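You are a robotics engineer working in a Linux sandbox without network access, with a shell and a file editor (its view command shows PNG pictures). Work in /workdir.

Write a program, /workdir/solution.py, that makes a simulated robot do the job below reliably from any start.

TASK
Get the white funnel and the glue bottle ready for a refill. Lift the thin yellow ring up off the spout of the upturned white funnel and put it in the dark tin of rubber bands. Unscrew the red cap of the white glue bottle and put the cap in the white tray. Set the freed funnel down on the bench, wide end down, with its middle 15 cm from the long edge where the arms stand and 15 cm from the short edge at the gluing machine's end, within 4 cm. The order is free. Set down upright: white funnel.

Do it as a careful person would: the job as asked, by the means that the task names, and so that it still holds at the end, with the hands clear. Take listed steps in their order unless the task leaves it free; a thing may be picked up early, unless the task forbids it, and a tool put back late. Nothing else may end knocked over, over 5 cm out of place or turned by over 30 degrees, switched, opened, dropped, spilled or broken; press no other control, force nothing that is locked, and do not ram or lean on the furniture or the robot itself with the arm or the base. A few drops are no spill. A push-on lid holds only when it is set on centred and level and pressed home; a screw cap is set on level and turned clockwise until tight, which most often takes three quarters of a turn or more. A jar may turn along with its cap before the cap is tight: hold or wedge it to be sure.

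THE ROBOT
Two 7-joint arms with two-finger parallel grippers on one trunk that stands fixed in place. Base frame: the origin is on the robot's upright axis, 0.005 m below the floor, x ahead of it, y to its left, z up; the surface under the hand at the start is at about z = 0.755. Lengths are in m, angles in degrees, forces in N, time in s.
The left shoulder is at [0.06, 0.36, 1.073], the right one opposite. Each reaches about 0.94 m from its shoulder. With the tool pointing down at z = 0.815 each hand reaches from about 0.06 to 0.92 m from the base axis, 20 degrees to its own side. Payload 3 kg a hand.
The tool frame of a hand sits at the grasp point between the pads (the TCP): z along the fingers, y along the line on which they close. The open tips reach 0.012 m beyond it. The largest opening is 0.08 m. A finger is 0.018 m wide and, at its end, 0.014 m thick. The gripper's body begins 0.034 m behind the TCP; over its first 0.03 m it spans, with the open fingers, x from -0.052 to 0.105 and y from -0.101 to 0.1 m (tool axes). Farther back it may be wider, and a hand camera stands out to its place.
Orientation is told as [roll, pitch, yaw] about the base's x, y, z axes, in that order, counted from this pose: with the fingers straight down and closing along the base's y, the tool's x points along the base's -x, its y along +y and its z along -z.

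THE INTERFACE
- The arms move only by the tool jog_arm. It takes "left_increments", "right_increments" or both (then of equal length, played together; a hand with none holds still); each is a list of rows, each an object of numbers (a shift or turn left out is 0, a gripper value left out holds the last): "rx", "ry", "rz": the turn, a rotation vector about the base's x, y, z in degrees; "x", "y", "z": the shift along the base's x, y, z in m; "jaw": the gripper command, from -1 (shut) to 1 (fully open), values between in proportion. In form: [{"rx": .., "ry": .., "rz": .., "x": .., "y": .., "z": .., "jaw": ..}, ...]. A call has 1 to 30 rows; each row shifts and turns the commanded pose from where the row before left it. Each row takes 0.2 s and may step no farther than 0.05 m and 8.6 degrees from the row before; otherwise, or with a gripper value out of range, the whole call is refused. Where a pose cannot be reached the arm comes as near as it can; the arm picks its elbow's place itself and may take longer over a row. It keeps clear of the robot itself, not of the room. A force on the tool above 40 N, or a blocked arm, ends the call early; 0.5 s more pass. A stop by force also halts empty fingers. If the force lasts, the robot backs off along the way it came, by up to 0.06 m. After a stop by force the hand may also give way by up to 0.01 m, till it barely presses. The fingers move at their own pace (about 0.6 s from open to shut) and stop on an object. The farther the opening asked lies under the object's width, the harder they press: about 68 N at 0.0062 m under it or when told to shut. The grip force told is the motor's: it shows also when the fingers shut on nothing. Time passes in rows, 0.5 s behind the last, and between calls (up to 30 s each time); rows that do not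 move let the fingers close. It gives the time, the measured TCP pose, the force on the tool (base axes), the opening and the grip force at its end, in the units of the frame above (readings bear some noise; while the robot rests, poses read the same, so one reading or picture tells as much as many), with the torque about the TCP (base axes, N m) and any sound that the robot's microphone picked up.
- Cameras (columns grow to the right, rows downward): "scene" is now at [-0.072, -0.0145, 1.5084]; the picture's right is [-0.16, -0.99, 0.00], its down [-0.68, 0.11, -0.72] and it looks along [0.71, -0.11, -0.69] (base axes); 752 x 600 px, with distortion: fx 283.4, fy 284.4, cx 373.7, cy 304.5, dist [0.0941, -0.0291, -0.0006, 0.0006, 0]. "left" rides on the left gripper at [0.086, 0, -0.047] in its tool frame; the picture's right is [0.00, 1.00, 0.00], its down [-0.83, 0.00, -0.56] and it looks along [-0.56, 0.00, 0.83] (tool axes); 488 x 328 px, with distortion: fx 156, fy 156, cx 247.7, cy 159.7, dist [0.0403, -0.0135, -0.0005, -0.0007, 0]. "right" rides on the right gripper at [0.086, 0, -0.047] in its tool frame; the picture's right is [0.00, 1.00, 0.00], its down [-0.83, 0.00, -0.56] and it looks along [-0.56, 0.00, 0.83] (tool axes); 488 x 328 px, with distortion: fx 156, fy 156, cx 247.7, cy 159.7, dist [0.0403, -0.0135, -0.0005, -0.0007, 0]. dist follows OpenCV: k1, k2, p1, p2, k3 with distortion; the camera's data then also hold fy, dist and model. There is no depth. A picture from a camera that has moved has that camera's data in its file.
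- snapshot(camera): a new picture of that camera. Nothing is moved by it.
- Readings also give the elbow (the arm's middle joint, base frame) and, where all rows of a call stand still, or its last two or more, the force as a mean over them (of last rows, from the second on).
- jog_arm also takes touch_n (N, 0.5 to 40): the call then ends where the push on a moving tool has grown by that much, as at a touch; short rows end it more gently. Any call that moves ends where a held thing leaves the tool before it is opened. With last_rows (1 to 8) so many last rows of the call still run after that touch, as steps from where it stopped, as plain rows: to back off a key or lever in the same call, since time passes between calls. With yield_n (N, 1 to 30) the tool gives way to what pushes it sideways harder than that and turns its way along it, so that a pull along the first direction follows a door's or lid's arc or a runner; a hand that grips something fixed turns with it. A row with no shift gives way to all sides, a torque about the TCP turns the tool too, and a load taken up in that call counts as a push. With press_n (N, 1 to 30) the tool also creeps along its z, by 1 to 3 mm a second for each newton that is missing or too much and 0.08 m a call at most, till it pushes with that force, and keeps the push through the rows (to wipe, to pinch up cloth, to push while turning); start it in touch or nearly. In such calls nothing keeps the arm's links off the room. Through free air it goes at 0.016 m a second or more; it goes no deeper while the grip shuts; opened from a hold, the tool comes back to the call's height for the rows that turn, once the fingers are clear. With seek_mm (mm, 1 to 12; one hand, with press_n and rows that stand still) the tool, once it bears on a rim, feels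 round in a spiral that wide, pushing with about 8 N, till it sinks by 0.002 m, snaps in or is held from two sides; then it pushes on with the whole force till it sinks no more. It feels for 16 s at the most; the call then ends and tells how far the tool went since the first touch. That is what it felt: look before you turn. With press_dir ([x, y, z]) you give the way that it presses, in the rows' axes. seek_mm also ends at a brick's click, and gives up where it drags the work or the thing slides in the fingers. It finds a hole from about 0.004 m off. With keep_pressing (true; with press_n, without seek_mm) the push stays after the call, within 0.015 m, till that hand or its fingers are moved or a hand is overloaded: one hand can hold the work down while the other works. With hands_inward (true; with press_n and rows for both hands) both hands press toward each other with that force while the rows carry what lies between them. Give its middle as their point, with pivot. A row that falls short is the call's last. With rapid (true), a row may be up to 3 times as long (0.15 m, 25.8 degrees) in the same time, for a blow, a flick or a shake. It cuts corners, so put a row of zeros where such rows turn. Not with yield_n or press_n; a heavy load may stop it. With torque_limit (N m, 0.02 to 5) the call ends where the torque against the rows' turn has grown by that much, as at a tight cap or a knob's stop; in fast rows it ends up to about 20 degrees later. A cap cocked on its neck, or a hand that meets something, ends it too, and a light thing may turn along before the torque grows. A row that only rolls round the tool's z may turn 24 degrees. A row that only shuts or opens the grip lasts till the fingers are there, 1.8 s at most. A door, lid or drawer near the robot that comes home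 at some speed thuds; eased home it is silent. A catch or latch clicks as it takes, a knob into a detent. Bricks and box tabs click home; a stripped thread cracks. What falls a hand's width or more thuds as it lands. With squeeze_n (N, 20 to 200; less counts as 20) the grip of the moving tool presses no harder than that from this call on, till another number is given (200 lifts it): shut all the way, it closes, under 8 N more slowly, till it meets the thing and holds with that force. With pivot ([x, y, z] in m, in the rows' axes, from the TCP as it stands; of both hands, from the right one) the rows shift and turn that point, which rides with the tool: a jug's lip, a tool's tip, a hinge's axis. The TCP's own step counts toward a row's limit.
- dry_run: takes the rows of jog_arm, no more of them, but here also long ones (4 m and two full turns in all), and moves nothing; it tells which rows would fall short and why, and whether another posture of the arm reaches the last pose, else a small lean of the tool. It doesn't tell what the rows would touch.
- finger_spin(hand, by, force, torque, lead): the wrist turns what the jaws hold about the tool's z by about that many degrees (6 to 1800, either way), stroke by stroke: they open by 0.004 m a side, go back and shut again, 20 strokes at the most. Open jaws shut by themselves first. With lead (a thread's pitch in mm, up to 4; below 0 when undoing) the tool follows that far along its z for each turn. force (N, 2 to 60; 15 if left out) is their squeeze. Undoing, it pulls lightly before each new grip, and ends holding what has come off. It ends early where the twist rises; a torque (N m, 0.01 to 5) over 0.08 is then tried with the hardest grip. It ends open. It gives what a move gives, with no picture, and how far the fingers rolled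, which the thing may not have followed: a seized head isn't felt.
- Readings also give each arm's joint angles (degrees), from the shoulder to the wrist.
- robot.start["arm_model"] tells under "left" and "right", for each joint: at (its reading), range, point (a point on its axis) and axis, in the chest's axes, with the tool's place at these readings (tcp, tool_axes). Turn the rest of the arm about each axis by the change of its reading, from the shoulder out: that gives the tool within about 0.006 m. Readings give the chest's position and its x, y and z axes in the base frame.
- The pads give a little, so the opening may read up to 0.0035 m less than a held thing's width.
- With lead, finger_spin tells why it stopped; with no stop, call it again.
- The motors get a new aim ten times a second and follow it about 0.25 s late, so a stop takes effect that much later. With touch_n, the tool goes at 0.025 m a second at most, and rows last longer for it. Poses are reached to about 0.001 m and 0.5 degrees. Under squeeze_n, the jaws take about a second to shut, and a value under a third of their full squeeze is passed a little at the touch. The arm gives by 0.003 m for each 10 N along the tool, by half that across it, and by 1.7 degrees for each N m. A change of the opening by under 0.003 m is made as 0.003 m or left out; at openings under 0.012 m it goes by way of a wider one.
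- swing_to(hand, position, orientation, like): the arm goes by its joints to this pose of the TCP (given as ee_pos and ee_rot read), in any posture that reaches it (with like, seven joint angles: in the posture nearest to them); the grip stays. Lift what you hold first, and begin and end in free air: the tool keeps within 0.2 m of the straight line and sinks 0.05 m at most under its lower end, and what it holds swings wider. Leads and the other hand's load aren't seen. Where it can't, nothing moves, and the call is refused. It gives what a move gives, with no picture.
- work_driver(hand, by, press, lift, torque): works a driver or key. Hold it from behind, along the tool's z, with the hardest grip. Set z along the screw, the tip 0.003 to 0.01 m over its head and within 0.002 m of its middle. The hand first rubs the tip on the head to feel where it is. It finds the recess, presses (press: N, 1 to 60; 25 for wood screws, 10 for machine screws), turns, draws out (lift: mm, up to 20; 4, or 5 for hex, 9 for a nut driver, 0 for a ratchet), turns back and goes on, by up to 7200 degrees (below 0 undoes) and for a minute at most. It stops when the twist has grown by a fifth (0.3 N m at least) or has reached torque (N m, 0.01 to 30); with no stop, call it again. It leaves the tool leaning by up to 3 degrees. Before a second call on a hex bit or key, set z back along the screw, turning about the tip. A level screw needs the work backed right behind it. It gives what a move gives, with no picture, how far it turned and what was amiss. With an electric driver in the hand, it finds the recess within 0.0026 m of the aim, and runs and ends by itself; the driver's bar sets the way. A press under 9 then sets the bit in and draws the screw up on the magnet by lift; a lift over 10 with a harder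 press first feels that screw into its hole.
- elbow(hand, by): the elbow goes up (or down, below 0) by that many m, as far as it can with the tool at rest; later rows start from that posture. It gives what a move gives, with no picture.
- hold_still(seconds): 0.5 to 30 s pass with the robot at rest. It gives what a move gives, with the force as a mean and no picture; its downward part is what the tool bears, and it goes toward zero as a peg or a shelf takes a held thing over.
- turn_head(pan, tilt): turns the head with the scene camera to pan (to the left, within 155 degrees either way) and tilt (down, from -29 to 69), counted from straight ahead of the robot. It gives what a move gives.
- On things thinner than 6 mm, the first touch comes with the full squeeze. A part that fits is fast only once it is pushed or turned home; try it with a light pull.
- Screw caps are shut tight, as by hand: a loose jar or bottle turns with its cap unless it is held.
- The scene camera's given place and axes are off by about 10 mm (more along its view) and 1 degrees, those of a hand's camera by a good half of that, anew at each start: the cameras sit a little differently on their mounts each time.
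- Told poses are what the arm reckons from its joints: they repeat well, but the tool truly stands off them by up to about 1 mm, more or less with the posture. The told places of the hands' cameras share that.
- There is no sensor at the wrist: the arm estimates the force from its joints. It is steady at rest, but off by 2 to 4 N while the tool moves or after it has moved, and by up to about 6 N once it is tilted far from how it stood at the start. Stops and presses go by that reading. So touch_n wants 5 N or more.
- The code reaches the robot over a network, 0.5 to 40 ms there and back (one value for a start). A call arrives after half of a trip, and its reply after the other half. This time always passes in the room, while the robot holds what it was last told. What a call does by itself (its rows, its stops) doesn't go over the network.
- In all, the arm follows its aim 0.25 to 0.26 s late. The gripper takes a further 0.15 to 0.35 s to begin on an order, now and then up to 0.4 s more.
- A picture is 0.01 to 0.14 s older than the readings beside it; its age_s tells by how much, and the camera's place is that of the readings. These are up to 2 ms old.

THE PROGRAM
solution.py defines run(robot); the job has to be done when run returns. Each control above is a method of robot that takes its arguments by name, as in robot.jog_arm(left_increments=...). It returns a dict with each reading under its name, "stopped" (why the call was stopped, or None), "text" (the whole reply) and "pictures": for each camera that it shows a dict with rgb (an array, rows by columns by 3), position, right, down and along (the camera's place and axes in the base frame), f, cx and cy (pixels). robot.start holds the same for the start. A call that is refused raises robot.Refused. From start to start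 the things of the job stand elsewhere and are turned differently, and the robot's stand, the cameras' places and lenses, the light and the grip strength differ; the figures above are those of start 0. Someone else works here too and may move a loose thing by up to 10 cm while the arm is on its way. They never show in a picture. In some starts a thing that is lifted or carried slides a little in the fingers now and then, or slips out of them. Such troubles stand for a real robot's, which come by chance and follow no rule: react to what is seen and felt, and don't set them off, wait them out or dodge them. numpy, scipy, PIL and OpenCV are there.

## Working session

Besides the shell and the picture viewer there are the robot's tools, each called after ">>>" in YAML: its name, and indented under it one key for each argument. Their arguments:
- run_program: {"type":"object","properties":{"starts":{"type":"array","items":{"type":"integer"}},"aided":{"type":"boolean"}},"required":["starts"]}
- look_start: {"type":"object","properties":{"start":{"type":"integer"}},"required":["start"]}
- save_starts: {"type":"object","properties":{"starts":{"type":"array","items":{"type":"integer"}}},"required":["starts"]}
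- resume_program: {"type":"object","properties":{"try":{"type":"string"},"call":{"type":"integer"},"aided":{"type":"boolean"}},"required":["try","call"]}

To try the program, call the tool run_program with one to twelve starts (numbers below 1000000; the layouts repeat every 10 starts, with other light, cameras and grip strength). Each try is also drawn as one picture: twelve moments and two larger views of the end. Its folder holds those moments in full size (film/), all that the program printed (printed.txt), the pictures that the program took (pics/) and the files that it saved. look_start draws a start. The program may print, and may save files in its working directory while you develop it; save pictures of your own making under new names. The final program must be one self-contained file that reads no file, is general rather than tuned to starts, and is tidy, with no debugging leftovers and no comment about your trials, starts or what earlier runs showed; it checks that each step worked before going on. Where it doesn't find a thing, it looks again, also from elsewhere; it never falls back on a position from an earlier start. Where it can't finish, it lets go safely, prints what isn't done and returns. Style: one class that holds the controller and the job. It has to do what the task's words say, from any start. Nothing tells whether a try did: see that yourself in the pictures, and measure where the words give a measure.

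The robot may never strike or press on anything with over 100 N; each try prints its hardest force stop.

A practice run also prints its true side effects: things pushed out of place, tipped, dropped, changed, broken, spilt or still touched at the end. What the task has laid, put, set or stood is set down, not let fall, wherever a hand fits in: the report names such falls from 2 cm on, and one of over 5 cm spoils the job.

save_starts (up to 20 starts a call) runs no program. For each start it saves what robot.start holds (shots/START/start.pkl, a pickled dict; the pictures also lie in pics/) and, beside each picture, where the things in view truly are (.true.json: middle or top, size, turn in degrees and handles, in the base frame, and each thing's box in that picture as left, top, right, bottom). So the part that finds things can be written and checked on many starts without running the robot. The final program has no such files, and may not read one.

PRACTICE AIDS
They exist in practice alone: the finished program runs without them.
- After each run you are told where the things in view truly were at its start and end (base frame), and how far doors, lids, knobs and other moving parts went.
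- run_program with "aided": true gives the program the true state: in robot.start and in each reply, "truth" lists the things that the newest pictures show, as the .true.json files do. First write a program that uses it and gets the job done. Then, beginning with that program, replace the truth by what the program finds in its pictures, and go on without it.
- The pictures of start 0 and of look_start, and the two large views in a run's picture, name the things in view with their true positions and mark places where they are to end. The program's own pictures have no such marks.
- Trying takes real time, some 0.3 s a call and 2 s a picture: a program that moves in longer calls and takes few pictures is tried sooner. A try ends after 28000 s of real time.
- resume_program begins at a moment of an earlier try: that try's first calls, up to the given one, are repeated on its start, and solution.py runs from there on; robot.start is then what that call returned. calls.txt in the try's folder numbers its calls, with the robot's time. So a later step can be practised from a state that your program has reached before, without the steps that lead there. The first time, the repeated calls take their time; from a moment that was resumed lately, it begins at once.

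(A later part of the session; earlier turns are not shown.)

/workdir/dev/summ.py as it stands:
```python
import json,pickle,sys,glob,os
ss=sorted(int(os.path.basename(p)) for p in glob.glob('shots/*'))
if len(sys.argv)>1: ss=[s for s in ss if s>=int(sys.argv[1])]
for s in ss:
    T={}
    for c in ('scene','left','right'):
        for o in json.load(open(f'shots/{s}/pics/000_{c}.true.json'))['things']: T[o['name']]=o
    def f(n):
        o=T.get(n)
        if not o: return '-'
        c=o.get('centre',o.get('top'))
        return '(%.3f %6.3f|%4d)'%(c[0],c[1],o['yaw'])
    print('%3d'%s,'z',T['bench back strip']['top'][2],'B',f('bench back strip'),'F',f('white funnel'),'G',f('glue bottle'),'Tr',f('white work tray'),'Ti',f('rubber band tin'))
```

View /workdir/dev/m.png

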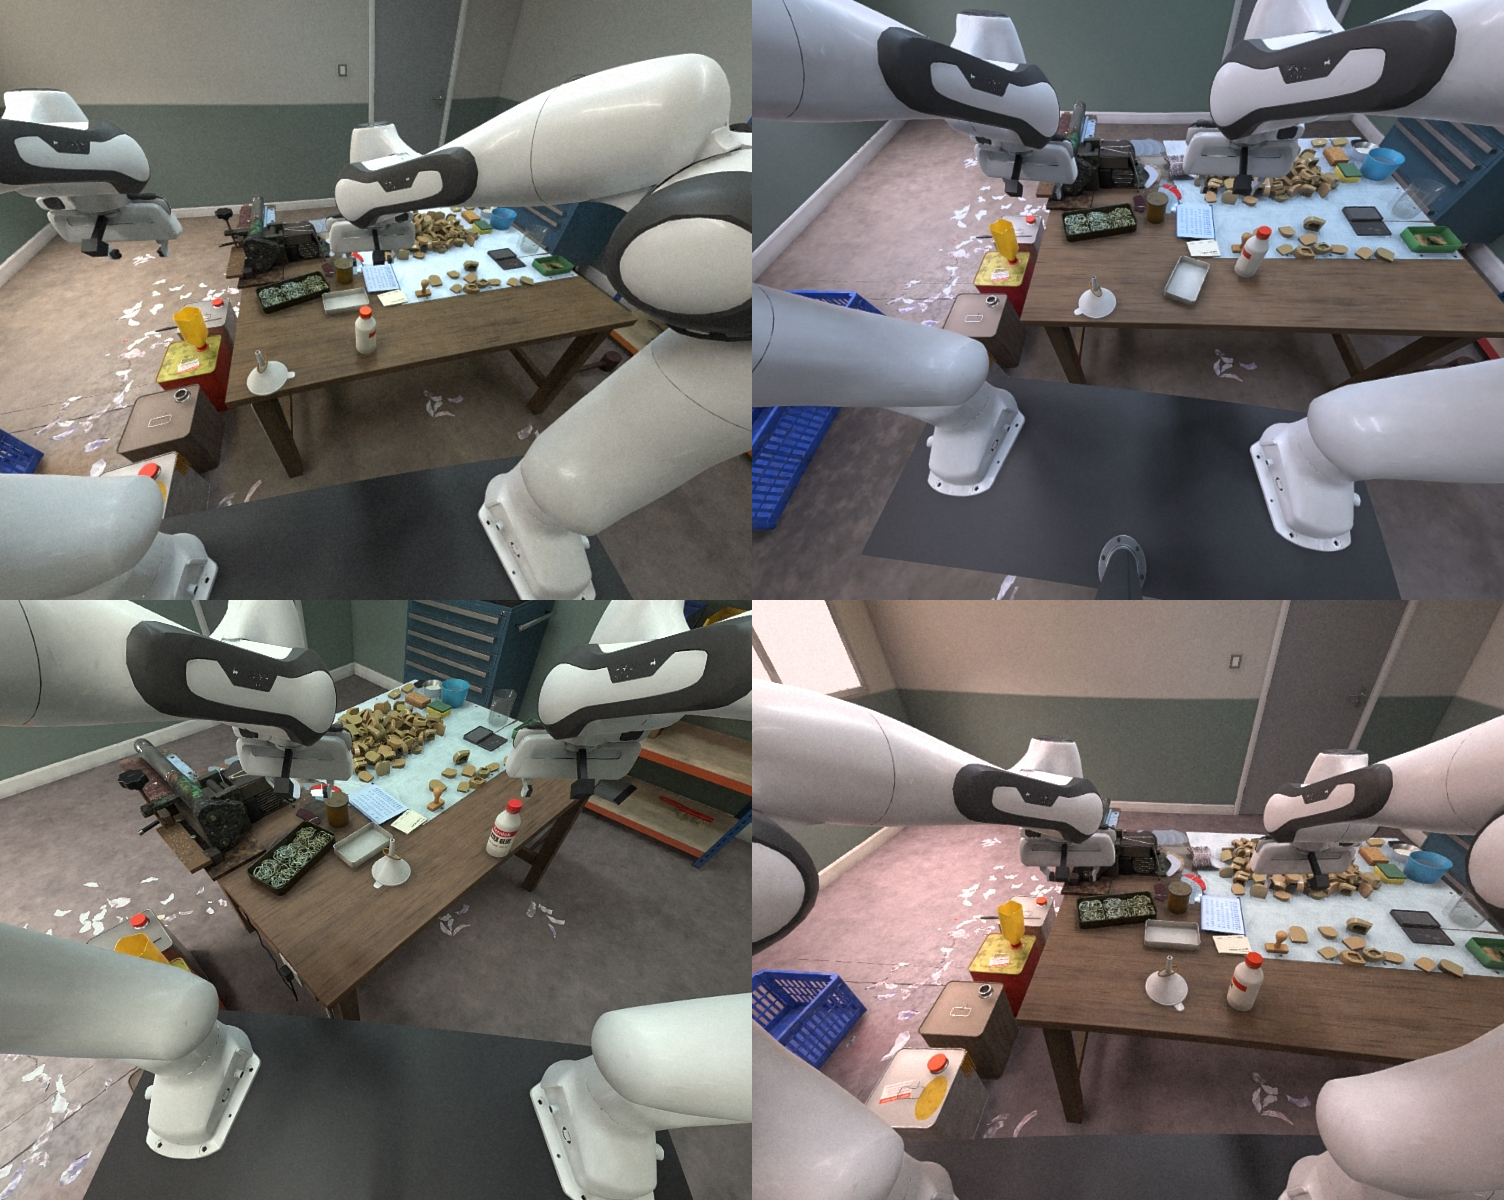

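>>> save_starts:
  starts: [20,21,22,23,24,25,26,27,28,29,30,31,32,33,34,35,36,37,38,39]

```text
shots/20: start.pkl, pics/000_scene.true.json, pics/000_right.true.json, pics/000_left.true.json
shots/21: start.pkl, pics/000_scene.true.json, pics/000_right.true.json, pics/000_left.true.json
shots/22: start.pkl, pics/000_scene.true.json, pics/000_right.true.json, pics/000_left.true.json
shots/23: start.pkl, pics/000_scene.true.json, pics/000_right.true.json, pics/000_left.true.json
shots/24: start.pkl, pics/000_scene.true.json, pics/000_right.true.json, pics/000_left.true.json
shots/25: start.pkl, pics/000_scene.true.json, pics/000_right.true.json, pics/000_left.true.json
shots/26: start.pkl, pics/000_scene.true.json, pics/000_right.true.json, pics/000_left.true.json
shots/27: start.pkl, pics/000_scene.true.json, pics/000_right.true.json, pics/000_left.true.json
shots/28: start.pkl, pics/000_scene.true.json, pics/000_right.true.json, pics/000_left.true.json
shots/29: start.pkl, pics/000_scene.true.json, pics/000_right.true.json, pics/000_left.true.json
shots/30: start.pkl, pics/000_scene.true.json, pics/000_right.true.json, pics/000_left.true.json
shots/31: start.pkl, pics/000_scene.true.json, pics/000_right.true.json, pics/000_left.true.json
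shots/32: start.pkl, pics/000_scene.true.json, pics/000_right.true.json, pics/000_left.true.json
shots/33: start.pkl, pics/000_scene.true.json, pics/000_right.true.json, pics/000_left.true.json
shots/34: start.pkl, pics/000_scene.true.json, pics/000_right.true.json, pics/000_left.true.json
shots/35: start.pkl, pics/000_scene.true.json, pics/000_right.true.json, pics/000_left.true.json
shots/36: start.pkl, pics/000_scene.true.json, pics/000_right.true.json, pics/000_left.true.json
shots/37: start.pkl, pics/000_scene.true.json, pics/000_right.true.json, pics/000_left.true.json
shots/38: start.pkl, pics/000_scene.true.json, pics/000_right.true.json, pics/000_left.true.json
shots/39: start.pkl, pics/000_scene.true.json, pics/000_right.true.json, pics/000_left.true.json
```

>>> save_starts:
  starts: [40,41,42,43,44,45,46,47,48,49,55,65,75,85,95,105,1005,50001,50002,50003]

```text
shots/40: start.pkl, pics/000_scene.true.json, pics/000_right.true.json, pics/000_left.true.json
shots/41: start.pkl, pics/000_scene.true.json, pics/000_right.true.json, pics/000_left.true.json
shots/42: start.pkl, pics/000_scene.true.json, pics/000_right.true.json, pics/000_left.true.json
shots/43: start.pkl, pics/000_scene.true.json, pics/000_right.true.json, pics/000_left.true.json
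shots/44: start.pkl, pics/000_scene.true.json, pics/000_right.true.json, pics/000_left.true.json
shots/45: start.pkl, pics/000_scene.true.json, pics/000_right.true.json, pics/000_left.true.json
shots/46: start.pkl, pics/000_scene.true.json, pics/000_right.true.json, pics/000_left.true.json
shots/47: start.pkl, pics/000_scene.true.json, pics/000_right.true.json, pics/000_left.true.json
shots/48: start.pkl, pics/000_scene.true.json, pics/000_right.true.json, pics/000_left.true.json
shots/49: start.pkl, pics/000_scene.true.json, pics/000_right.true.json, pics/000_left.true.json
shots/55: start.pkl, pics/000_scene.true.json, pics/000_right.true.json, pics/000_left.true.json
shots/65: start.pkl, pics/000_scene.true.json, pics/000_right.true.json, pics/000_left.true.json
shots/75: start.pkl, pics/000_scene.true.json, pics/000_right.true.json, pics/000_left.true.json
shots/85: start.pkl, pics/000_scene.true.json, pics/000_right.true.json, pics/000_left.true.json
shots/95: start.pkl, pics/000_scene.true.json, pics/000_right.true.json, pics/000_left.true.json
shots/105: start.pkl, pics/000_scene.true.json, pics/000_right.true.json, pics/000_left.true.json
shots/1005: start.pkl, pics/000_scene.true.json, pics/000_right.true.json, pics/000_left.true.json
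shots/50001: start.pkl, pics/000_scene.true.json, pics/000_right.true.json, pics/000_left.true.json
shots/50002: start.pkl, pics/000_scene.true.json, pics/000_right.true.json, pics/000_left.true.json
shots/50003: start.pkl, pics/000_scene.true.json, pics/000_right.true.json, pics/000_left.true.json
```

```bash
cd /workdir; python3 dev/summ.py 20; cat > dev/crop.py <<'E'
import json,sys
from PIL import Image
name=sys.argv[1]; cam=sys.argv[2]; ss=[int(a) for a in sys.argv[3:]]
W=Image.new('RGB',(300*5,300*((len(ss)+4)//5)))
for i,s in enumerate(ss):
    im=Image.open(f'shots/{s}/pics/000_{cam}.png')
    for o in json.load(open(f'shots/{s}/pics/000_{cam}.true.json'))['things']:
        if o['name']==name:
            l,t,r,b=o['box']; cx=(l+r)//2; cy=(t+b)//2; h=int(max(r-l,b-t)*0.65)
            W.paste(im.crop((cx-h,cy-h,cx+h,cy+h)).resize((300,300),Image.BICUBIC),((i%5)*300,(i//5)*300))
W.save('dev/m.png')
E
python3 dev/crop.py "white funnel" left 0 1 2 3 4 6 7 9 12 14
```

```text
 20 z 0.742 B (0.602 -0.355|  95) F (0.468  0.214| -90) G (0.543 -0.083|  44) Tr (0.767 -0.033|  95) Ti (0.850  0.166| 110)
 21 z 0.749 B (0.470 -0.464|  83) F (0.551 -0.054|-173) G (0.406 -0.220| -68) Tr (0.699 -0.184|  83) Ti (0.822 -0.006|  98)
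 22 z 0.76 B (0.522 -0.318|  95) F (0.412  0.158| 126) G (0.605 -0.317| 118) Tr (0.532 -0.125| 162) Ti (0.773  0.201| 110)
 23 z 0.747 B (0.541 -0.361|  95) F (0.531  0.055|  28) G (0.476 -0.104|  87) Tr (0.708 -0.040|  95) Ti (0.792  0.158| 110)
 24 z 0.756 B (0.510 -0.372|  87) F (0.471  0.099| -84) G (0.564 -0.208| 173) Tr (0.720 -0.076|  87) Ti (0.830  0.109| 102)
 25 z 0.743 B (0.537 -0.362|  93) F (0.583 -0.038| 103) G (0.441 -0.353|-168) Tr (0.717 -0.048|  93) Ti (0.808  0.147| 108)
 26 z 0.75 B (0.498 -0.388|  88) F (0.458  0.212|  89) G (0.533 -0.039|  -7) Tr (0.703 -0.089|  88) Ti (0.811  0.097| 103)
 27 z 0.758 B (0.512 -0.332|  96) F (0.407 -0.030|   4) G (0.427 -0.307| 127) Tr (0.673 -0.008|  96) Ti (0.753  0.192| 111)
 28 z 0.744 B (0.464 -0.445|  84) F (0.489 -0.130|-155) G (0.457 -0.315| 125) Tr (0.691 -0.163|  84) Ti (0.812  0.015|  99)
 29 z 0.751 B (0.592 -0.372|  96) F (0.481  0.018| -17) G (0.622 -0.362| 177) Tr (0.754 -0.048|  96) Ti (0.835  0.152| 111)
 30 z 0.758 B (0.602 -0.355|  95) F (0.468  0.214| -90) G (0.543 -0.083|  44) Tr (0.767 -0.033|  95) Ti (0.850  0.166| 110)
 31 z 0.74 B (0.470 -0.464|  83) F (0.551 -0.054|-173) G (0.406 -0.220| -68) Tr (0.699 -0.184|  83) Ti (0.822 -0.006|  98)
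 32 z 0.752 B (0.522 -0.318|  95) F (0.412  0.158| 126) G (0.605 -0.317| 118) Tr (0.532 -0.125| 162) Ti (0.773  0.201| 110)
 33 z 0.756 B (0.541 -0.361|  95) F (0.531  0.055|  28) G (0.476 -0.104|  87) Tr (0.708 -0.040|  95) Ti (0.792  0.158| 110)
 34 z 0.741 B (0.510 -0.372|  87) F (0.471  0.099| -84) G (0.564 -0.208| 173) Tr (0.720 -0.076|  87) Ti (0.830  0.109| 102)
 35 z 0.746 B (0.795 -0.222| 138) F (0.598  0.040| 148) G (0.720 -0.284|-123) Tr (0.700  0.127| 138) Ti (0.626  0.330| 153)
 36 z 0.747 B (0.498 -0.388|  88) F (0.458  0.212|  89) G (0.533 -0.039|  -7) Tr (0.703 -0.089|  88) Ti (0.811  0.097| 103)
 37 z 0.741 B (0.512 -0.332|  96) F (0.407 -0.030|   4) G (0.427 -0.307| 127) Tr (0.673 -0.008|  96) Ti (0.753  0.192| 111)
 38 z 0.74 B (0.464 -0.445|  84) F (0.489 -0.130|-155) G (0.457 -0.315| 125) Tr (0.691 -0.163|  84) Ti (0.812  0.015|  99)
 39 z 0.757 B (0.592 -0.372|  96) F (0.481  0.018| -17) G (0.622 -0.362| 177) Tr (0.754 -0.048|  96) Ti (0.835  0.152| 111)
 40 z 0.745 B (0.602 -0.355|  95) F (0.468  0.214| -90) G (0.543 -0.083|  44) Tr (0.767 -0.033|  95) Ti (0.850  0.166| 110)
 41 z 0.755 B (0.470 -0.464|  83) F (0.551 -0.054|-173) G (0.406 -0.220| -68) Tr (0.699 -0.184|  83) Ti (0.822 -0.006|  98)
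 42 z 0.74 B (0.522 -0.318|  95) F (0.412  0.158| 126) G (0.605 -0.317| 118) Tr (0.532 -0.125| 162) Ti (0.773  0.201| 110)
 43 z 0.746 B (0.541 -0.361|  95) F (0.531  0.055|  28) G (0.476 -0.104|  87) Tr (0.708 -0.040|  95) Ti (0.792  0.158| 110)
 44 z 0.758 B (0.510 -0.372|  87) F (0.471  0.099| -84) G (0.564 -0.208| 173) Tr (0.720 -0.076|  87) Ti (0.830  0.109| 102)
 45 z 0.747 B (0.795 -0.222| 138) F (0.598  0.040| 148) G (0.720 -0.284|-123) Tr (0.700  0.127| 138) Ti (0.626  0.330| 153)
 46 z 0.758 B (0.498 -0.388|  88) F (0.458  0.212|  89) G (0.533 -0.039|  -7) Tr (0.703 -0.089|  88) Ti (0.811  0.097| 103)
 47 z 0.757 B (0.512 -0.332|  96) F (0.407 -0.030|   4) G (0.427 -0.307| 127) Tr (0.673 -0.008|  96) Ti (0.753  0.192| 111)
 48 z 0.74 B (0.464 -0.445|  84) F (0.489 -0.130|-155) G (0.457 -0.315| 125) Tr (0.691 -0.163|  84) Ti (0.812  0.015|  99)
 49 z 0.753 B (0.593 -0.372|  96) F (0.481  0.019| -17) G (0.622 -0.362| 177) Tr (0.754 -0.048|  96) Ti (0.834  0.152| 111)
 55 z 0.748 B (0.795 -0.222| 138) F (0.598  0.040| 148) G (0.720 -0.284|-123) Tr (0.700  0.127| 138) Ti (0.626  0.330| 153)
 65 z 0.745 B (0.537 -0.362|  93) F (0.583 -0.038| 103) G (0.441 -0.353|-168) Tr (0.717 -0.048|  93) Ti (0.808  0.147| 108)
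 75 z 0.758 B (0.537 -0.362|  93) F (0.583 -0.038| 103) G (0.441 -0.353|-168) Tr (0.717 -0.048|  93) Ti (0.808  0.147| 108)
 85 z 0.757 B (0.537 -0.362|  93) F (0.583 -0.038| 103) G (0.441 -0.353|-168) Tr (0.717 -0.048|  93) Ti (0.808  0.147| 108)
 95 z 0.752 B (0.795 -0.222| 138) F (0.598  0.040| 148) G (0.720 -0.284|-123) Tr (0.700  0.127| 138) Ti (0.626  0.330| 153)
105 z 0.749 B (0.795 -0.222| 138) F (0.598  0.040| 148) G (0.720 -0.284|-123) Tr (0.700  0.127| 138) Ti (0.626  0.330| 153)
1005 z 0.758 B (0.537 -0.362|  93) F (0.583 -0.038| 103) G (0.441 -0.353|-168) Tr (0.717 -0.048|  93) Ti (0.808  0.147| 108)
50001 z 0.754 B (0.470 -0.464|  83) F (0.551 -0.054|-173) G (0.406 -0.220| -68) Tr (0.699 -0.184|  83) Ti (0.822 -0.006|  98)
50002 z 0.744 B (0.522 -0.318|  95) F (0.412  0.158| 126) G (0.605 -0.317| 118) Tr (0.532 -0.126| 162) Ti (0.773  0.201| 110)
50003 z 0.745 B (0.541 -0.361|  95) F (0.531  0.055|  28) G (0.476 -0.104|  87) Tr (0.708 -0.040|  95) Ti (0.792  0.158| 110)
```

View /workdir/dev/m.png

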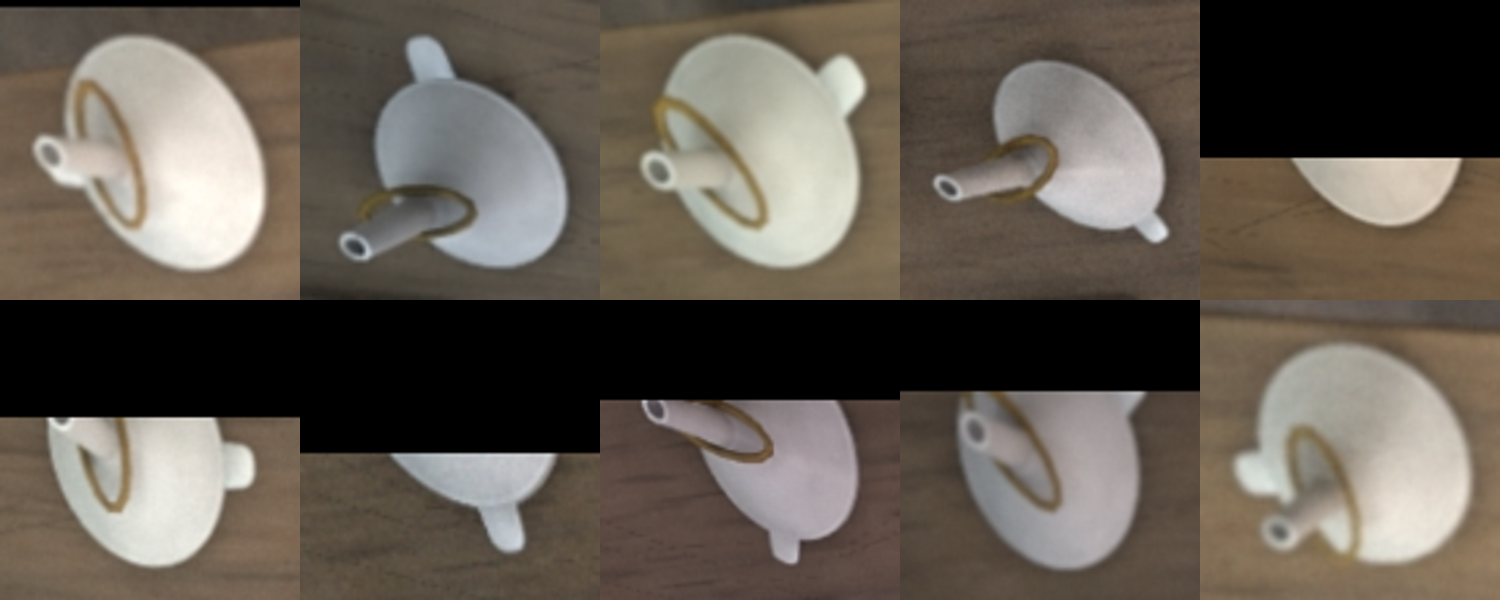

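```bash
cd /workdir; cat > dev/base.py <<'E'
import numpy as np, pickle
from scipy.spatial.transform import Rotation as Rot
from scipy.optimize import least_squares
R0=np.diag([-1.,1.,-1.])
def ori(yaw,tilt=0,flip=False):
    # yaw: heading of the camera side's opposite (tool -x); tilt>0 leans the fingers toward the heading
    R=Rot.from_euler('z',yaw,degrees=True).as_matrix()@Rot.from_euler('y',-tilt,degrees=True).as_matrix()@R0
    return R@np.diag([-1.,-1,1]) if flip else R
class Kin:
    def __init__(s,start,h):
        m=start['arm_model'][h]; C=np.array(start['chest axes']).T; c=np.array(start['chest position'])
        s.q0=np.array(m['at']); s.rng=np.array(m['range']); s.P=np.array(m['point'])@C.T+c
        s.A=np.array(m['axis'])@C.T; s.A/=np.linalg.norm(s.A,axis=1)[:,None]
        s.t=C@np.array(m['tcp'])+c; s.R=C@np.array(m['tool_axes']).T
    def fk(s,q):
        Rs=Rot.from_rotvec(s.A*np.radians(q-s.q0)[:,None]).as_matrix()
        R=np.eye(3); t=np.zeros(3); P=[];A=[]
        for i in range(7):
            P.append(R@s.P[i]+t); A.append(R@s.A[i])
            t=t+R@(s.P[i]-Rs[i]@s.P[i]); R=R@Rs[i]
        return R@s.t+t,R@s.R,np.array(P),np.array(A)
    def ik(s,p,R,q,it=80):
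        q=np.array(q,float); mid=s.rng.mean(1); half=(s.rng[:,1]-s.rng[:,0])/2
        for k in range(it):
            t,Rt,P,A=s.fk(q)
            e=np.r_[p-t,0.3*Rot.from_matrix(R@Rt.T).as_rotvec()]
            J=np.vstack([np.cross(A,t-P).T,0.3*A.T])
            Ji=J.T@np.linalg.inv(J@J.T+1e-4*np.eye(6))
            u=(q-mid)/half
            d=Ji@e+(np.eye(7)-Ji@J)@(-0.3*u**5)*(k<it-10)
            d*=min(1,0.3/max(np.abs(d).max(),1e-9))
            q=np.clip(q+np.degrees(d),s.rng[:,0],s.rng[:,1])
        return q,np.linalg.norm(e),np.minimum(q-s.rng[:,0],s.rng[:,1]-q).min()
class B:
    def __init__(s,robot):
        s.r=robot; s.s=robot.start; s.T={}; s.note(robot.start); s.pics=[]
        if 'arm_model' in robot.start: s.K={h:Kin(robot.start,h) for h in('left','right')}
    def note(s,x):
        if 'left_ee_pos' in x: s.s=x
        t=x.get('truth') or []
        if isinstance(t,dict): t=t.get('things',[])
        for o in t: s.T[o['name']]=o
        return x
    def pose(s,h):
        return np.array(s.s[h+'_ee_pos']),Rot.from_euler('xyz',s.s[h+'_ee_rot'],degrees=True).as_matrix()@R0
    def show(s,h,tag=''):
        x=s.s; print(tag,h,'t',x['time_s'],x[h+'_ee_pos'],x[h+'_ee_rot'],'F',x[h+'_wrist_force'],'M',x[h+'_ft_torque'],'gap',x[h+'_finger_gap'],x[h+'_grasp_force'],'q',x[h+'_joint angles'],x.get('stopped'))
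    def move(s,h,p=None,R=None,jaw=None,step=0.04,**kw):
        p0,Ra=s.pose(h); d=np.zeros(3) if p is None else np.array(p)-p0
        w=np.zeros(3) if R is None else Rot.from_matrix(R@Ra.T).as_rotvec(degrees=True)
        n=int(max(1,np.ceil(np.linalg.norm(d)/step),np.ceil(np.linalg.norm(w)/8)))
        row=dict(zip(('x','y','z','rx','ry','rz'),map(float,np.r_[d,w]/n)))
        if jaw is not None: row['jaw']=jaw
        while n>0:
            x=s.note(s.r.jog_arm(**{h+'_increments':[row]*min(n,30)},**kw)); n-=30
            if x['stopped']: break
        s.show(h,'move' if p is None else 'move err %.4f'%np.linalg.norm(s.pose(h)[0]-p))
        return x
    def grip(s,h,gap,**kw):
        x=s.note(s.r.jog_arm(**{h+'_increments':[{'jaw':gap/0.04-1},{},{}]},**kw)); s.show(h,'grip'); return x
    def swing(s,h,p,R,like=None):
        kw={} if like is None else {'like':[float(v) for v in like]}
        x=s.note(s.r.swing_to(hand=h,position=[float(v) for v in p],orientation=[float(v) for v in Rot.from_matrix(R@R0.T).as_euler('xyz',degrees=True)],**kw)); s.show(h,'swing'); return x
    def snap(s,c):
        x=s.note(s.r.snapshot(camera=c)); return x['pictures'][c]
E
cat dev/base.py > solution.py; cat >> solution.py <<'E'
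def run(robot):
    b=B(robot)
    print(type(robot.start['truth']))
    F=np.array(b.T['yellow pull ring']['centre']); z=b.T['white funnel']['foot_top_z'][0]
    G=np.array(b.T['red bottle cap']['centre'])
    x=b.move('left',[F[0],F[1],z+0.2],ori(0)); print(x['text'],list(x.keys()),list(x['pictures'].keys()))
    x=robot.snapshot(camera='left'); print(x['text'],list(x.keys()))
    b.move('left',[F[0]+0.03,F[1],z+0.15],ori(0)); b.snap('left')
    b.move('right',[G[0],G[1],z+0.21],ori(0)); b.snap('right'); b.snap('left')
    b.move('right',[G[0]-0.1,G[1],z+0.21],ori(0,30))
    b.move('right',[G[0]-0.08,G[1],z+0.13],ori(0,40)); b.snap('right')
    b.move('left',[F[0]-0.08,F[1],z+0.17],ori(0,30))
    b.move('left',[F[0]-0.06,F[1],z+0.12],ori(0,45)); b.snap('left'); b.snap('scene')
    b.move('left',[0.45,0.25,z+0.32],ori(0))
    b.move('right',[0.45,-0.1,z+0.32],ori(0))
    b.move('left',[0.43,0.08,z+0.36],ori(-90,56)); b.snap('left')
    b.move('right',[0.45,-0.1,z+0.32],ori(90)); b.snap('left'); b.snap('scene')
    b.grip('right',0); b.snap('left'); b.snap('right')
    b.move('right',[0.45,-0.3,z+0.32],ori(0))
    b.move('left',[0.6,0.2,z+0.3],ori(0))
    T=np.array(b.T['rubber band tin']['centre'])
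    b.move('left',[T[0]-0.03,T[1],z+0.12],ori(0,0)); b.snap('left'); b.snap('scene')
E
```

```text
(no output)
```

>>> run_program:
  starts: [0]
  aided: true

```text
start 0: the program ran to its end; ended at 34 s after 29 calls; force stops 0; side effects: none; picture: runs/004_start0/film.png
truly, at the start (base frame, m): yellow pull ring middle [0.468, 0.224, 0.828], turned -90.0 degrees; rubber band tin middle [0.85, 0.166, 0.774], turned 110.0 degrees; glue bottle middle [0.543, -0.083, 0.839], turned 44.0 degrees; white work tray middle [0.767, -0.033, 0.77], turned 95.0 degrees; white funnel middle [0.468, 0.214, 0.817], turned -90.0 degrees; bench back strip top [0.602, -0.355, 0.755], turned 95.0 degrees; red bottle cap middle [0.543, -0.083, 0.918], turned 44.0 degrees; batch card middle [0.772, -0.219, 0.764], turned 104.0 degrees; glued block of batch cards middle [0.768, -0.224, 0.76], turned 97.0 degrees
truly, at the end (base frame, m): yellow pull ring middle [0.468, 0.224, 0.828], turned -90.0 degrees; rubber band tin middle [0.85, 0.166, 0.774], turned 110.0 degrees; glue bottle middle [0.543, -0.083, 0.839], turned 44.0 degrees; white work tray middle [0.767, -0.033, 0.77], turned 95.0 degrees; white funnel middle [0.468, 0.214, 0.817], turned -90.0 degrees; bench back strip top [0.602, -0.355, 0.755], turned 95.0 degrees; tangle of rubber bands middle [0.822, 0.154, 0.774], turned 110.0 degrees; tangle of rubber bands middle [0.878, 0.176, 0.774], turned 110.0 degrees; tangle of rubber bands middle [0.793, 0.235, 0.774], turned 110.0 degrees; tangle of rubber bands middle [0.849, 0.256, 0.774], turned 110.0 degrees; tangle of rubber bands middle [0.851, 0.076, 0.774], turned 110.0 degrees; tangle of rubber bands middle [0.908, 0.096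, 0.774], turned 110.0 degrees; glue pot lid middle [0.923, -0.042, 0.838], turned 95.0 degrees; yellow glue pot middle [0.923, -0.042, 0.797], turned 95.0 degrees; bundle of maroon heel covers middle [1.001, 0.029, 0.758], turned 100.0 degrees; red bottle cap middle [0.543, -0.083, 0.918], turned 44.0 degrees
tures']
move err 0.0010 left t 3.3 [0.4986, 0.2246, 0.9055] [0.1, 0.1, 0.0] F [-1.5, -0.8, 0.8] M [0.04, -0.1, -0.04] gap 0.08 0.0 q [5.0, 1.5, 12.2, 145.0, -0.7, 33.6, 17.7] None
move err 0.0004 right t 4.7 [0.5434, -0.0831, 0.965] [0.0, 0.1, -0.1] F [-1.3, -0.6, -0.8] M [0.15, -0.05, -0.06] gap 0.08 0.1 q [24.6, 9.1, 5.3, 123.6, -1.1, 47.3, 30.7] None
move err 0.0013 right t 6.1 [0.4421, -0.0837, 0.9644] [0.0, -30.1, -0.1] F [0.5, 0.1, 0.5] M [0.04, 0.03, -0.03] gap 0.08 0.1 q [23.3, -8.8, 11.5, 152.0, -53.8, 18.8, 84.1] None
move err 0.0012 right t 8.6 [0.4642, -0.083, 0.885] [-0.1, -40.0, 0.3] F [-1.3, 0.2, 0.9] M [0.03, -0.13, 0.02] gap 0.08 0.1 q [-64.7, -37.8, 103.1, 154.3, -27.0, -14.8, 78.9] None
move err 0.0007 left t 11.5 [0.3874, 0.2244, 0.9249] [-0.2, -29.7, -0.1] F [0.0, 0.4, -1.3] M [-0.17, 0.08, 0.06] gap 0.08 0.0 q [26.1, -20.3, -14.7, 169.5, -86.3, 10.2, 94.3] None
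move err 0.0314 left t 12.9 [0.3968, 0.2238, 0.9043] [0.2, -36.2, -0.2] F [-0.1, 0.1, -1.0] M [-0.14, -0.05, 0.01] gap 0.08 0.0 q [63.7, -21.3, -50.8, 166.4, -114.3, 24.2, 118.1] None
move err 0.0011 left t 14.8 [0.449, 0.2497, 1.0747] [-0.2, 0.0, 0.0] F [-1.4, -0.1, 0.5] M [0.11, -0.15, 0.0] gap 0.08 0.1 q [72.2, -40.5, -49.9, 142.2, -31.8, 69.7, 42.2] None
move err 0.0005 right t 16.7 [0.4497, -0.1, 1.0746] [0.1, 0.0, -0.1] F [-0.4, -0.7, -1.2] M [0.13, -0.02, 0.03] gap 0.08 0.1 q [-2.5, -16.6, 34.1, 133.1, 10.7, 61.2, 25.4] None
move err 0.0013 left t 19.9 [0.4297, 0.0789, 1.1143] [0.3, -55.9, -90.3] F [0.4, 2.1, -1.4] M [-0.22, 0.16, 0.2] gap 0.08 0.1 q [102.6, -78.7, -74.8, 150.0, -47.6, 35.2, -29.2] None
move err 0.0006 right t 22.8 [0.4502, -0.0994, 1.075] [-0.3, 0.0, 90.4] F [-0.1, -0.4, 0.1] M [-0.04, 0.02, 0.03] gap 0.08 0.1 q [9.9, -14.8, 22.7, 133.2, 6.3, 60.5, -61.7] None
grip right t 24.9 [0.4501, -0.0994, 1.0749] [-0.3, 0.0, 90.3] F [-0.1, -0.3, 0.2] M [-0.04, 0.01, 0.03] gap 0.0 51.4 q [9.9, -14.8, 22.7, 133.2, 6.3, 60.5, -61.5] None
move err 0.0005 right t 27.9 [0.4504, -0.3003, 1.0749] [0.3, 0.2, -0.2] F [-0.9, 1.1, 0.5] M [-0.09, -0.08, -0.01] gap 0.0 51.2 q [-12.4, -28.5, 19.4, 145.1, 10.7, 62.6, 0.0] None
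move err 0.0007 left t 31.0 [0.5997, 0.2003, 1.0555] [-0.3, 0.3, 0.2] F [-1.7, 0.2, 0.6] M [0.07, -0.19, 0.03] gap 0.08 0.0 q [118.7, -24.4, -94.9, 115.3, -26.6, 65.2, 35.4] None
move err 0.0005 left t 33.5 [0.8195, 0.166, 0.8748] [0.0, -0.2, -0.1] F [0.2, -0.6, 1.9] M [0.03, -0.06, 0.27] gap 0.08 0.1 q [163.9, -82.6, -102.2, 52.3, -76.7, 84.8, 34.8] None
```

```bash
cd /workdir; ls runs/004_start0 runs/004_start0/pics runs/004_start0/film | head -80; head -c 2500 runs/004_start0/printed.txt; head -5 runs/004_start0/calls.txt | cut -c1-300
cat > dev/sheet.py <<'E'
import sys
from PIL import Image, ImageDraw
cols=int(sys.argv[1]); w=int(sys.argv[2]); fs=sys.argv[3:]
ims=[Image.open(f).convert('RGB') for f in fs]
h=max(int(i.height*w/i.width) for i in ims)
W=Image.new('RGB',(cols*w,h*((len(fs)+cols-1)//cols)))
for k,i in enumerate(ims):
    i=i.resize((w,int(i.height*w/i.width)),Image.BICUBIC); ImageDraw.Draw(i).text((3,3),'/'.join(fs[k].split('/')[-3:]),fill=(255,255,0))
    W.paste(i,((k%cols)*w,(k//cols)*h))
W.save('dev/m.png')
E
python3 dev/sheet.py 3 560 $(ls runs/004_start0/pics/*.png | grep -v scene | grep -v 000_)
```

```text
runs/004_start0:
calls.txt
film
film.png
pics
printed.txt
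solution.py

runs/004_start0/film:
00_0s.png
01_6s.png
02_6s.png
03_12s.png
04_13s.png
05_20s.png
06_20s.png
07_23s.png
08_31s.png
09_34s.png
10_34s.png
11_34s.png

runs/004_start0/pics:
000_left.json
000_left.png
000_right.json
000_right.png
000_scene.json
000_scene.png
002_left.json
002_left.png
004_left.json
004_left.png
006_right.json
006_right.png
007_left.json
007_left.png
011_right.json
011_right.png
015_left.json
015_left.png
016_scene.json
016_scene.png
021_left.json
021_left.png
023_left.json
023_left.png
024_scene.json
024_scene.png
026_left.json
026_left.png
027_right.json
027_right.png
032_left.json
032_left.png
033_scene.json
033_scene.png
<class 'list'>
move err 0.0010 left t 2.3 [0.4671, 0.2239, 0.9545] [0.1, -0.1, 0.0] F [0.0, -0.4, 1.0] M [0.09, 0.13, 0.1] gap 0.08 0.2 q [6.2, -10.0, 12.5, 148.9, 3.1, 40.8, 16.3] None
time_s: 2.3
left_ee_pos: [0.4671, 0.2239, 0.9545]
left_ee_rot: [0.1, -0.1, 0.0]
left_wrist_force: [0.0, -0.4, 1.0]
left_ft_torque: [0.09, 0.13, 0.1]
left_finger_gap: 0.08
left_grasp_force: 0.2
left_joint angles: [6.2, -10.0, 12.5, 148.9, 3.1, 40.8, 16.3]
left_elbow: [0.082, 0.3391, 1.3982]
right_ee_pos: [0.5291, -0.1006, 1.1111]
right_ee_rot: [0.0, 0.0, -0.1]
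right_wrist_force: [-0.4, -0.1, 0.1]
right_ft_torque: [0.05, -0.12, 0.05]
right_finger_gap: 0.08
right_grasp_force: 0.1
right_joint angles: [24.4, -3.6, 4.5, 116.8, 0.3, 66.8, 28.9]
right_elbow: [0.1139, -0.3281, 1.3938]
left joints allow a turn about the tool's z of: [230.0, -140.0]
chest position: [0.0001, -0.0001, 1.0731]
chest axes: [[1.0, -0.0001, -0.0001], [0.0001, 1.0, 0.0001], [0.0001, -0.0001, 1.0]]
head pan, tilt: [-9.0, 43.7] ['stopped', 'text', 'time_s', 'left_ee_pos', 'left_ee_rot', 'left_wrist_force', 'left_ft_torque', 'left_finger_gap', 'left_grasp_force', 'left_joint angles', 'left_elbow', 'right_ee_pos', 'right_ee_rot', 'right_wrist_force', 'right_ft_torque', 'right_finger_gap', 'right_grasp_force', 'right_joint angles', 'right_elbow', "left joints allow a turn about the tool's z of", 'chest position', 'chest axes', 'head pan, tilt', 'truth', 'pictures'] []
taken ['stopped', 'text', 'taken', 'truth', 'pictures']
move err 0.0010 left t 3.3 [0.4986, 0.2246, 0.9055] [0.1, 0.1, 0.0] F [-1.5, -0.8, 0.8] M [0.04, -0.1, -0.04] gap 0.08 0.0 q [5.0, 1.5, 12.2, 145.0, -0.7, 33.6, 17.7] None
move err 0.0004 right t 4.7 [0.5434, -0.0831, 0.965] [0.0, 0.1, -0.1] F [-1.3, -0.6, -0.8] M [0.15, -0.05, -0.06] gap 0.08 0.1 q [24.6, 9.1, 5.3, 123.6, -1.1, 47.3, 30.7] None
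move err 0.0013 right t 6.1 [0.4421, -0.0837, 0.9644] [0.0, -30.1, -0.1] F [0.5, 0.1, 0.5] M [0.04, 0.03, -0.03] gap 0.08 0.1 q [23.3, -8.8, 11.5, 152.0, -53.8, 18.8, 84.1] None
move err 0.0012 right t 8.6 [0.4642, -0.083, 0.885] [-0.1, -40.0, 0.3] F [-1.3, 0.2, 0.9] M [0.03, -0.13, 0.02] gap 0.08 0.1 q [-64.7, -37.8, 103.1, 154.3, -27.0, -14.8, 78.9] None
move err 0.0007 left t 11.5 [0.3874, 0.2244, 0.9249] [-0.2, -29.7, -0.1] F [0.0, 0.4, -1.3] M [-0.17, 0.08, 0.06] gap 0.08 0.0 q [26.1, -20.3, -14.7, 169.5, -86.3, 10.2, 94.3] None
move err 0.0314 left t 12.9 [0.3968, 0.2238, 0.9043] [0.2, -36.2, -0.2] F [-0.1, 0.1, -1.0] M [-0.14, -0.05, 0.01] gap 0.1 2.3 s jog_arm
2 2.3 s snapshot
3 3.3 s jog_arm
4 3.3 s snapshot
5 4.7 s jog_arm
```

View /workdir/dev/m.png

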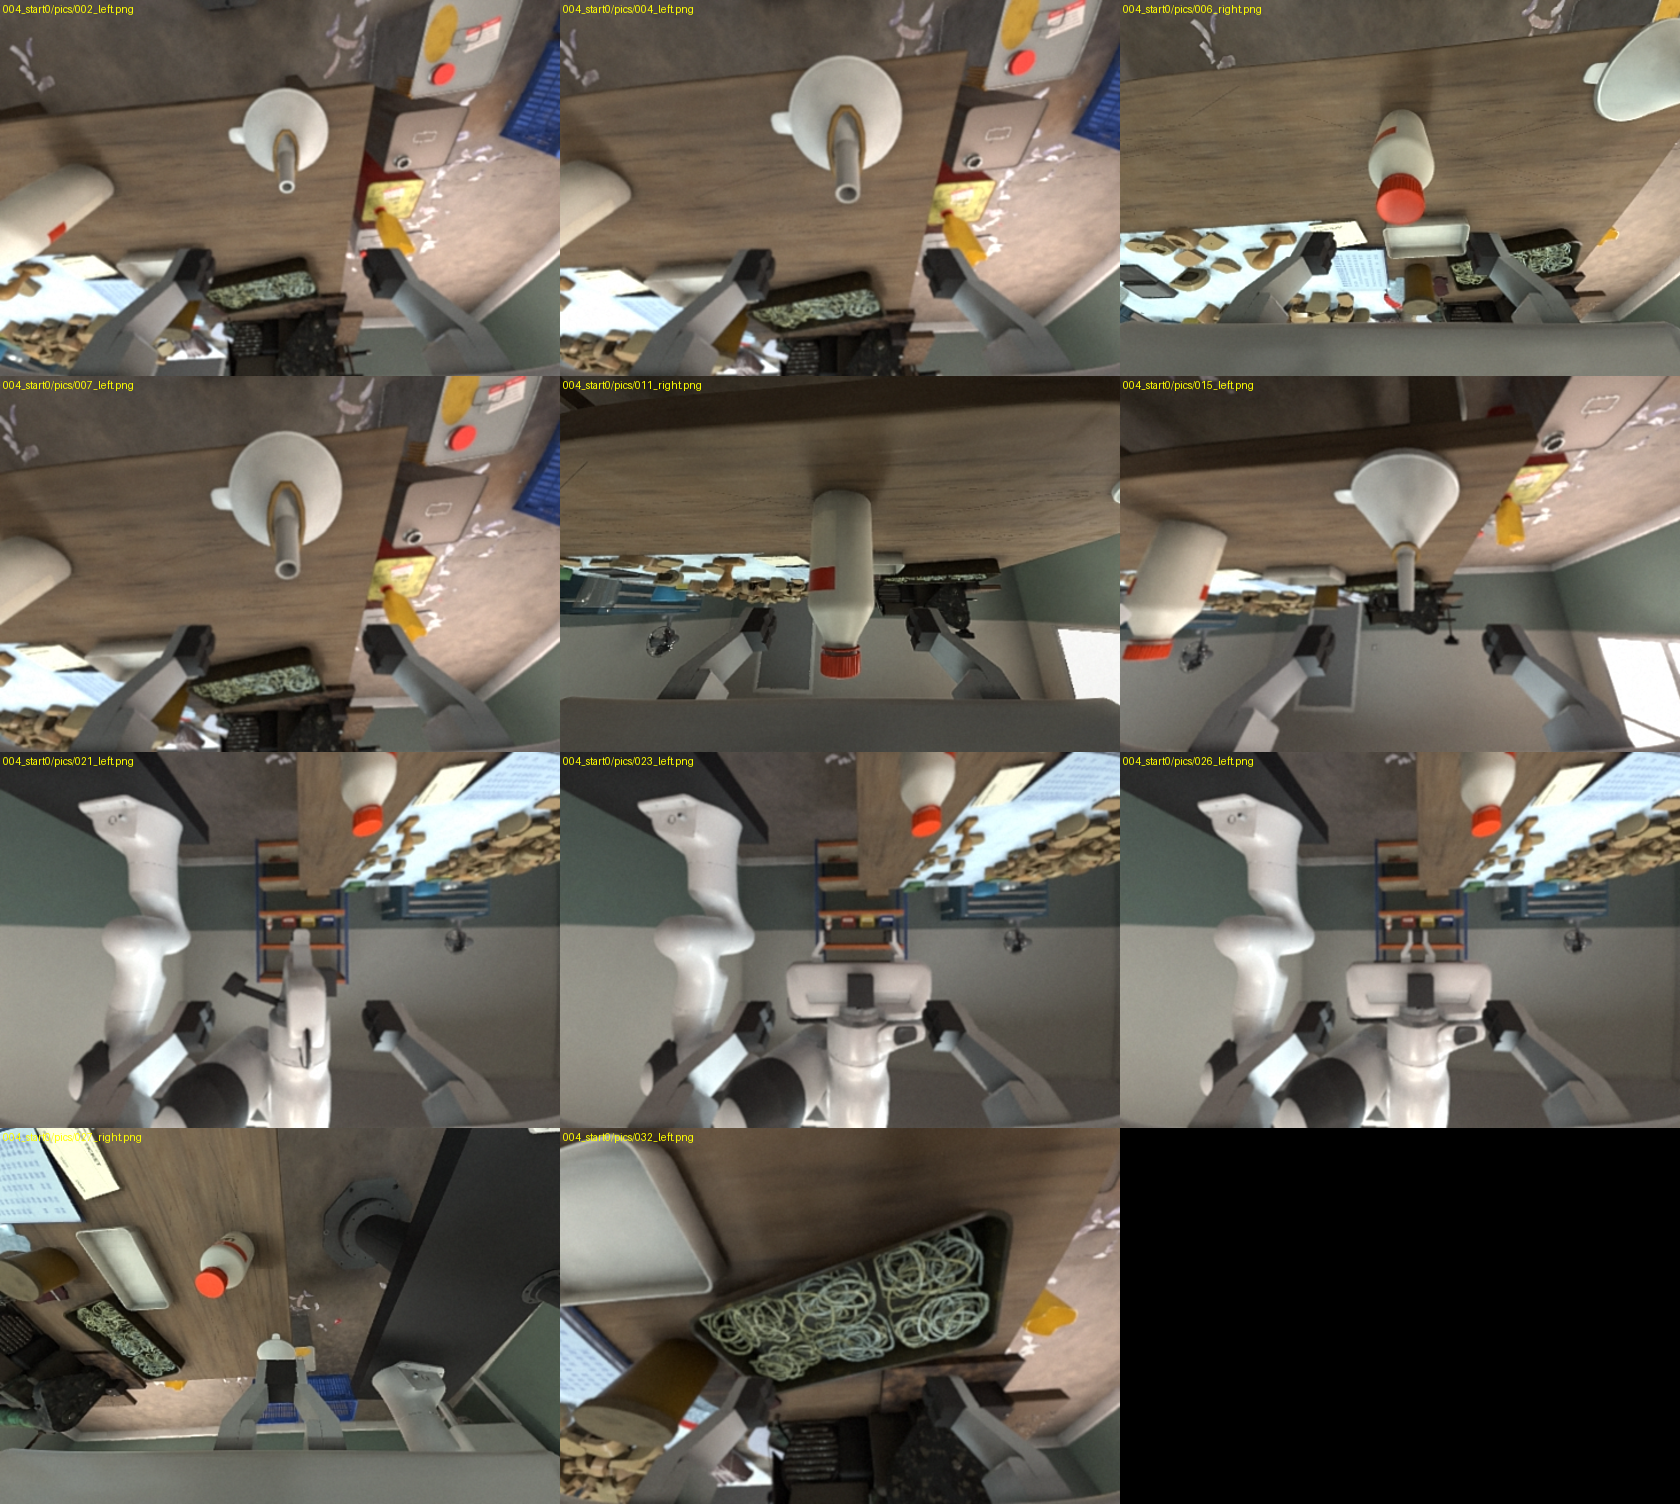

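```bash
cd /workdir; cat > dev/cam.py <<'E'
import json,numpy as np,cv2
from PIL import Image
def load(f):
    d=json.load(open(f[:-4]+'.json')); d={k:(np.array(v) if isinstance(v,list) else v) for k,v in d.items()}
    d['rgb']=np.array(Image.open(f).convert('RGB')); return d
def proj(c,P):
    q=(P-c['position'])@np.array([c['right'],c['down'],c['along']]).T
    x=q[...,0]/q[...,2];y=q[...,1]/q[...,2];r=x*x+y*y;k1,k2,p1,p2,k3=c['dist']
    g=1+k1*r+k2*r*r+k3*r**3
    return np.stack([c['f']*(x*g+2*p1*x*y+p2*(r+2*x*x))+c['cx'],c['fy']*(y*g+p1*(r+2*y*y)+2*p2*x*y)+c['cy']],-1)
def rect(c,o,u,v,ur,vr,res,grid=0.01):
    a=np.arange(ur[0],ur[1],res);b=np.arange(vr[1],vr[0],-res)
    P=np.array(o)+a[None,:,None]*np.array(u)+b[:,None,None]*np.array(v)
    m=proj(c,P).astype(np.float32)
    im=cv2.remap(c['rgb'],m[...,0],m[...,1],cv2.INTER_CUBIC)
    for i in range(int(ur[0]/grid),int(ur[1]/grid)+1):
        for j in range(int(vr[0]/grid),int(vr[1]/grid)+1):
            cv2.circle(im,(int(round((i*grid-ur[0])/res)),int(round((vr[1]-j*grid)/res))),2 if i%5==0 and j%5==0 else 1,(0,255,0) if i and j else (255,0,255),-1)
    return im
E
cd dev; python3 -c "
from cam import *
d='../runs/004_start0/pics/'
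a=rect(load(d+'011_right.png'),[.543,-.083,.755],[0,1,0],[0,0,1],(-.05,.05),(-.02,.2),.0004)
b=rect(load(d+'015_left.png'),[.468,.224,.755],[0,1,0],[0,0,1],(-.08,.08),(-.02,.2),.0004)
c=rect(load(d+'021_left.png'),[.4497,-.1,1.0746],[-1,0,0],[0,0,1],(-.07,.13),(-.04,.18),.0004)
e=rect(load(d+'023_left.png'),[.4497,-.1,1.0746],[-1,0,0],[0,0,1],(-.02,.13),(-.04,.18),.0004)
Image.fromarray(np.hstack([x[:549] for x in(a,b,c,e)])).save('m.png')
"
```

```text
(no output)
```

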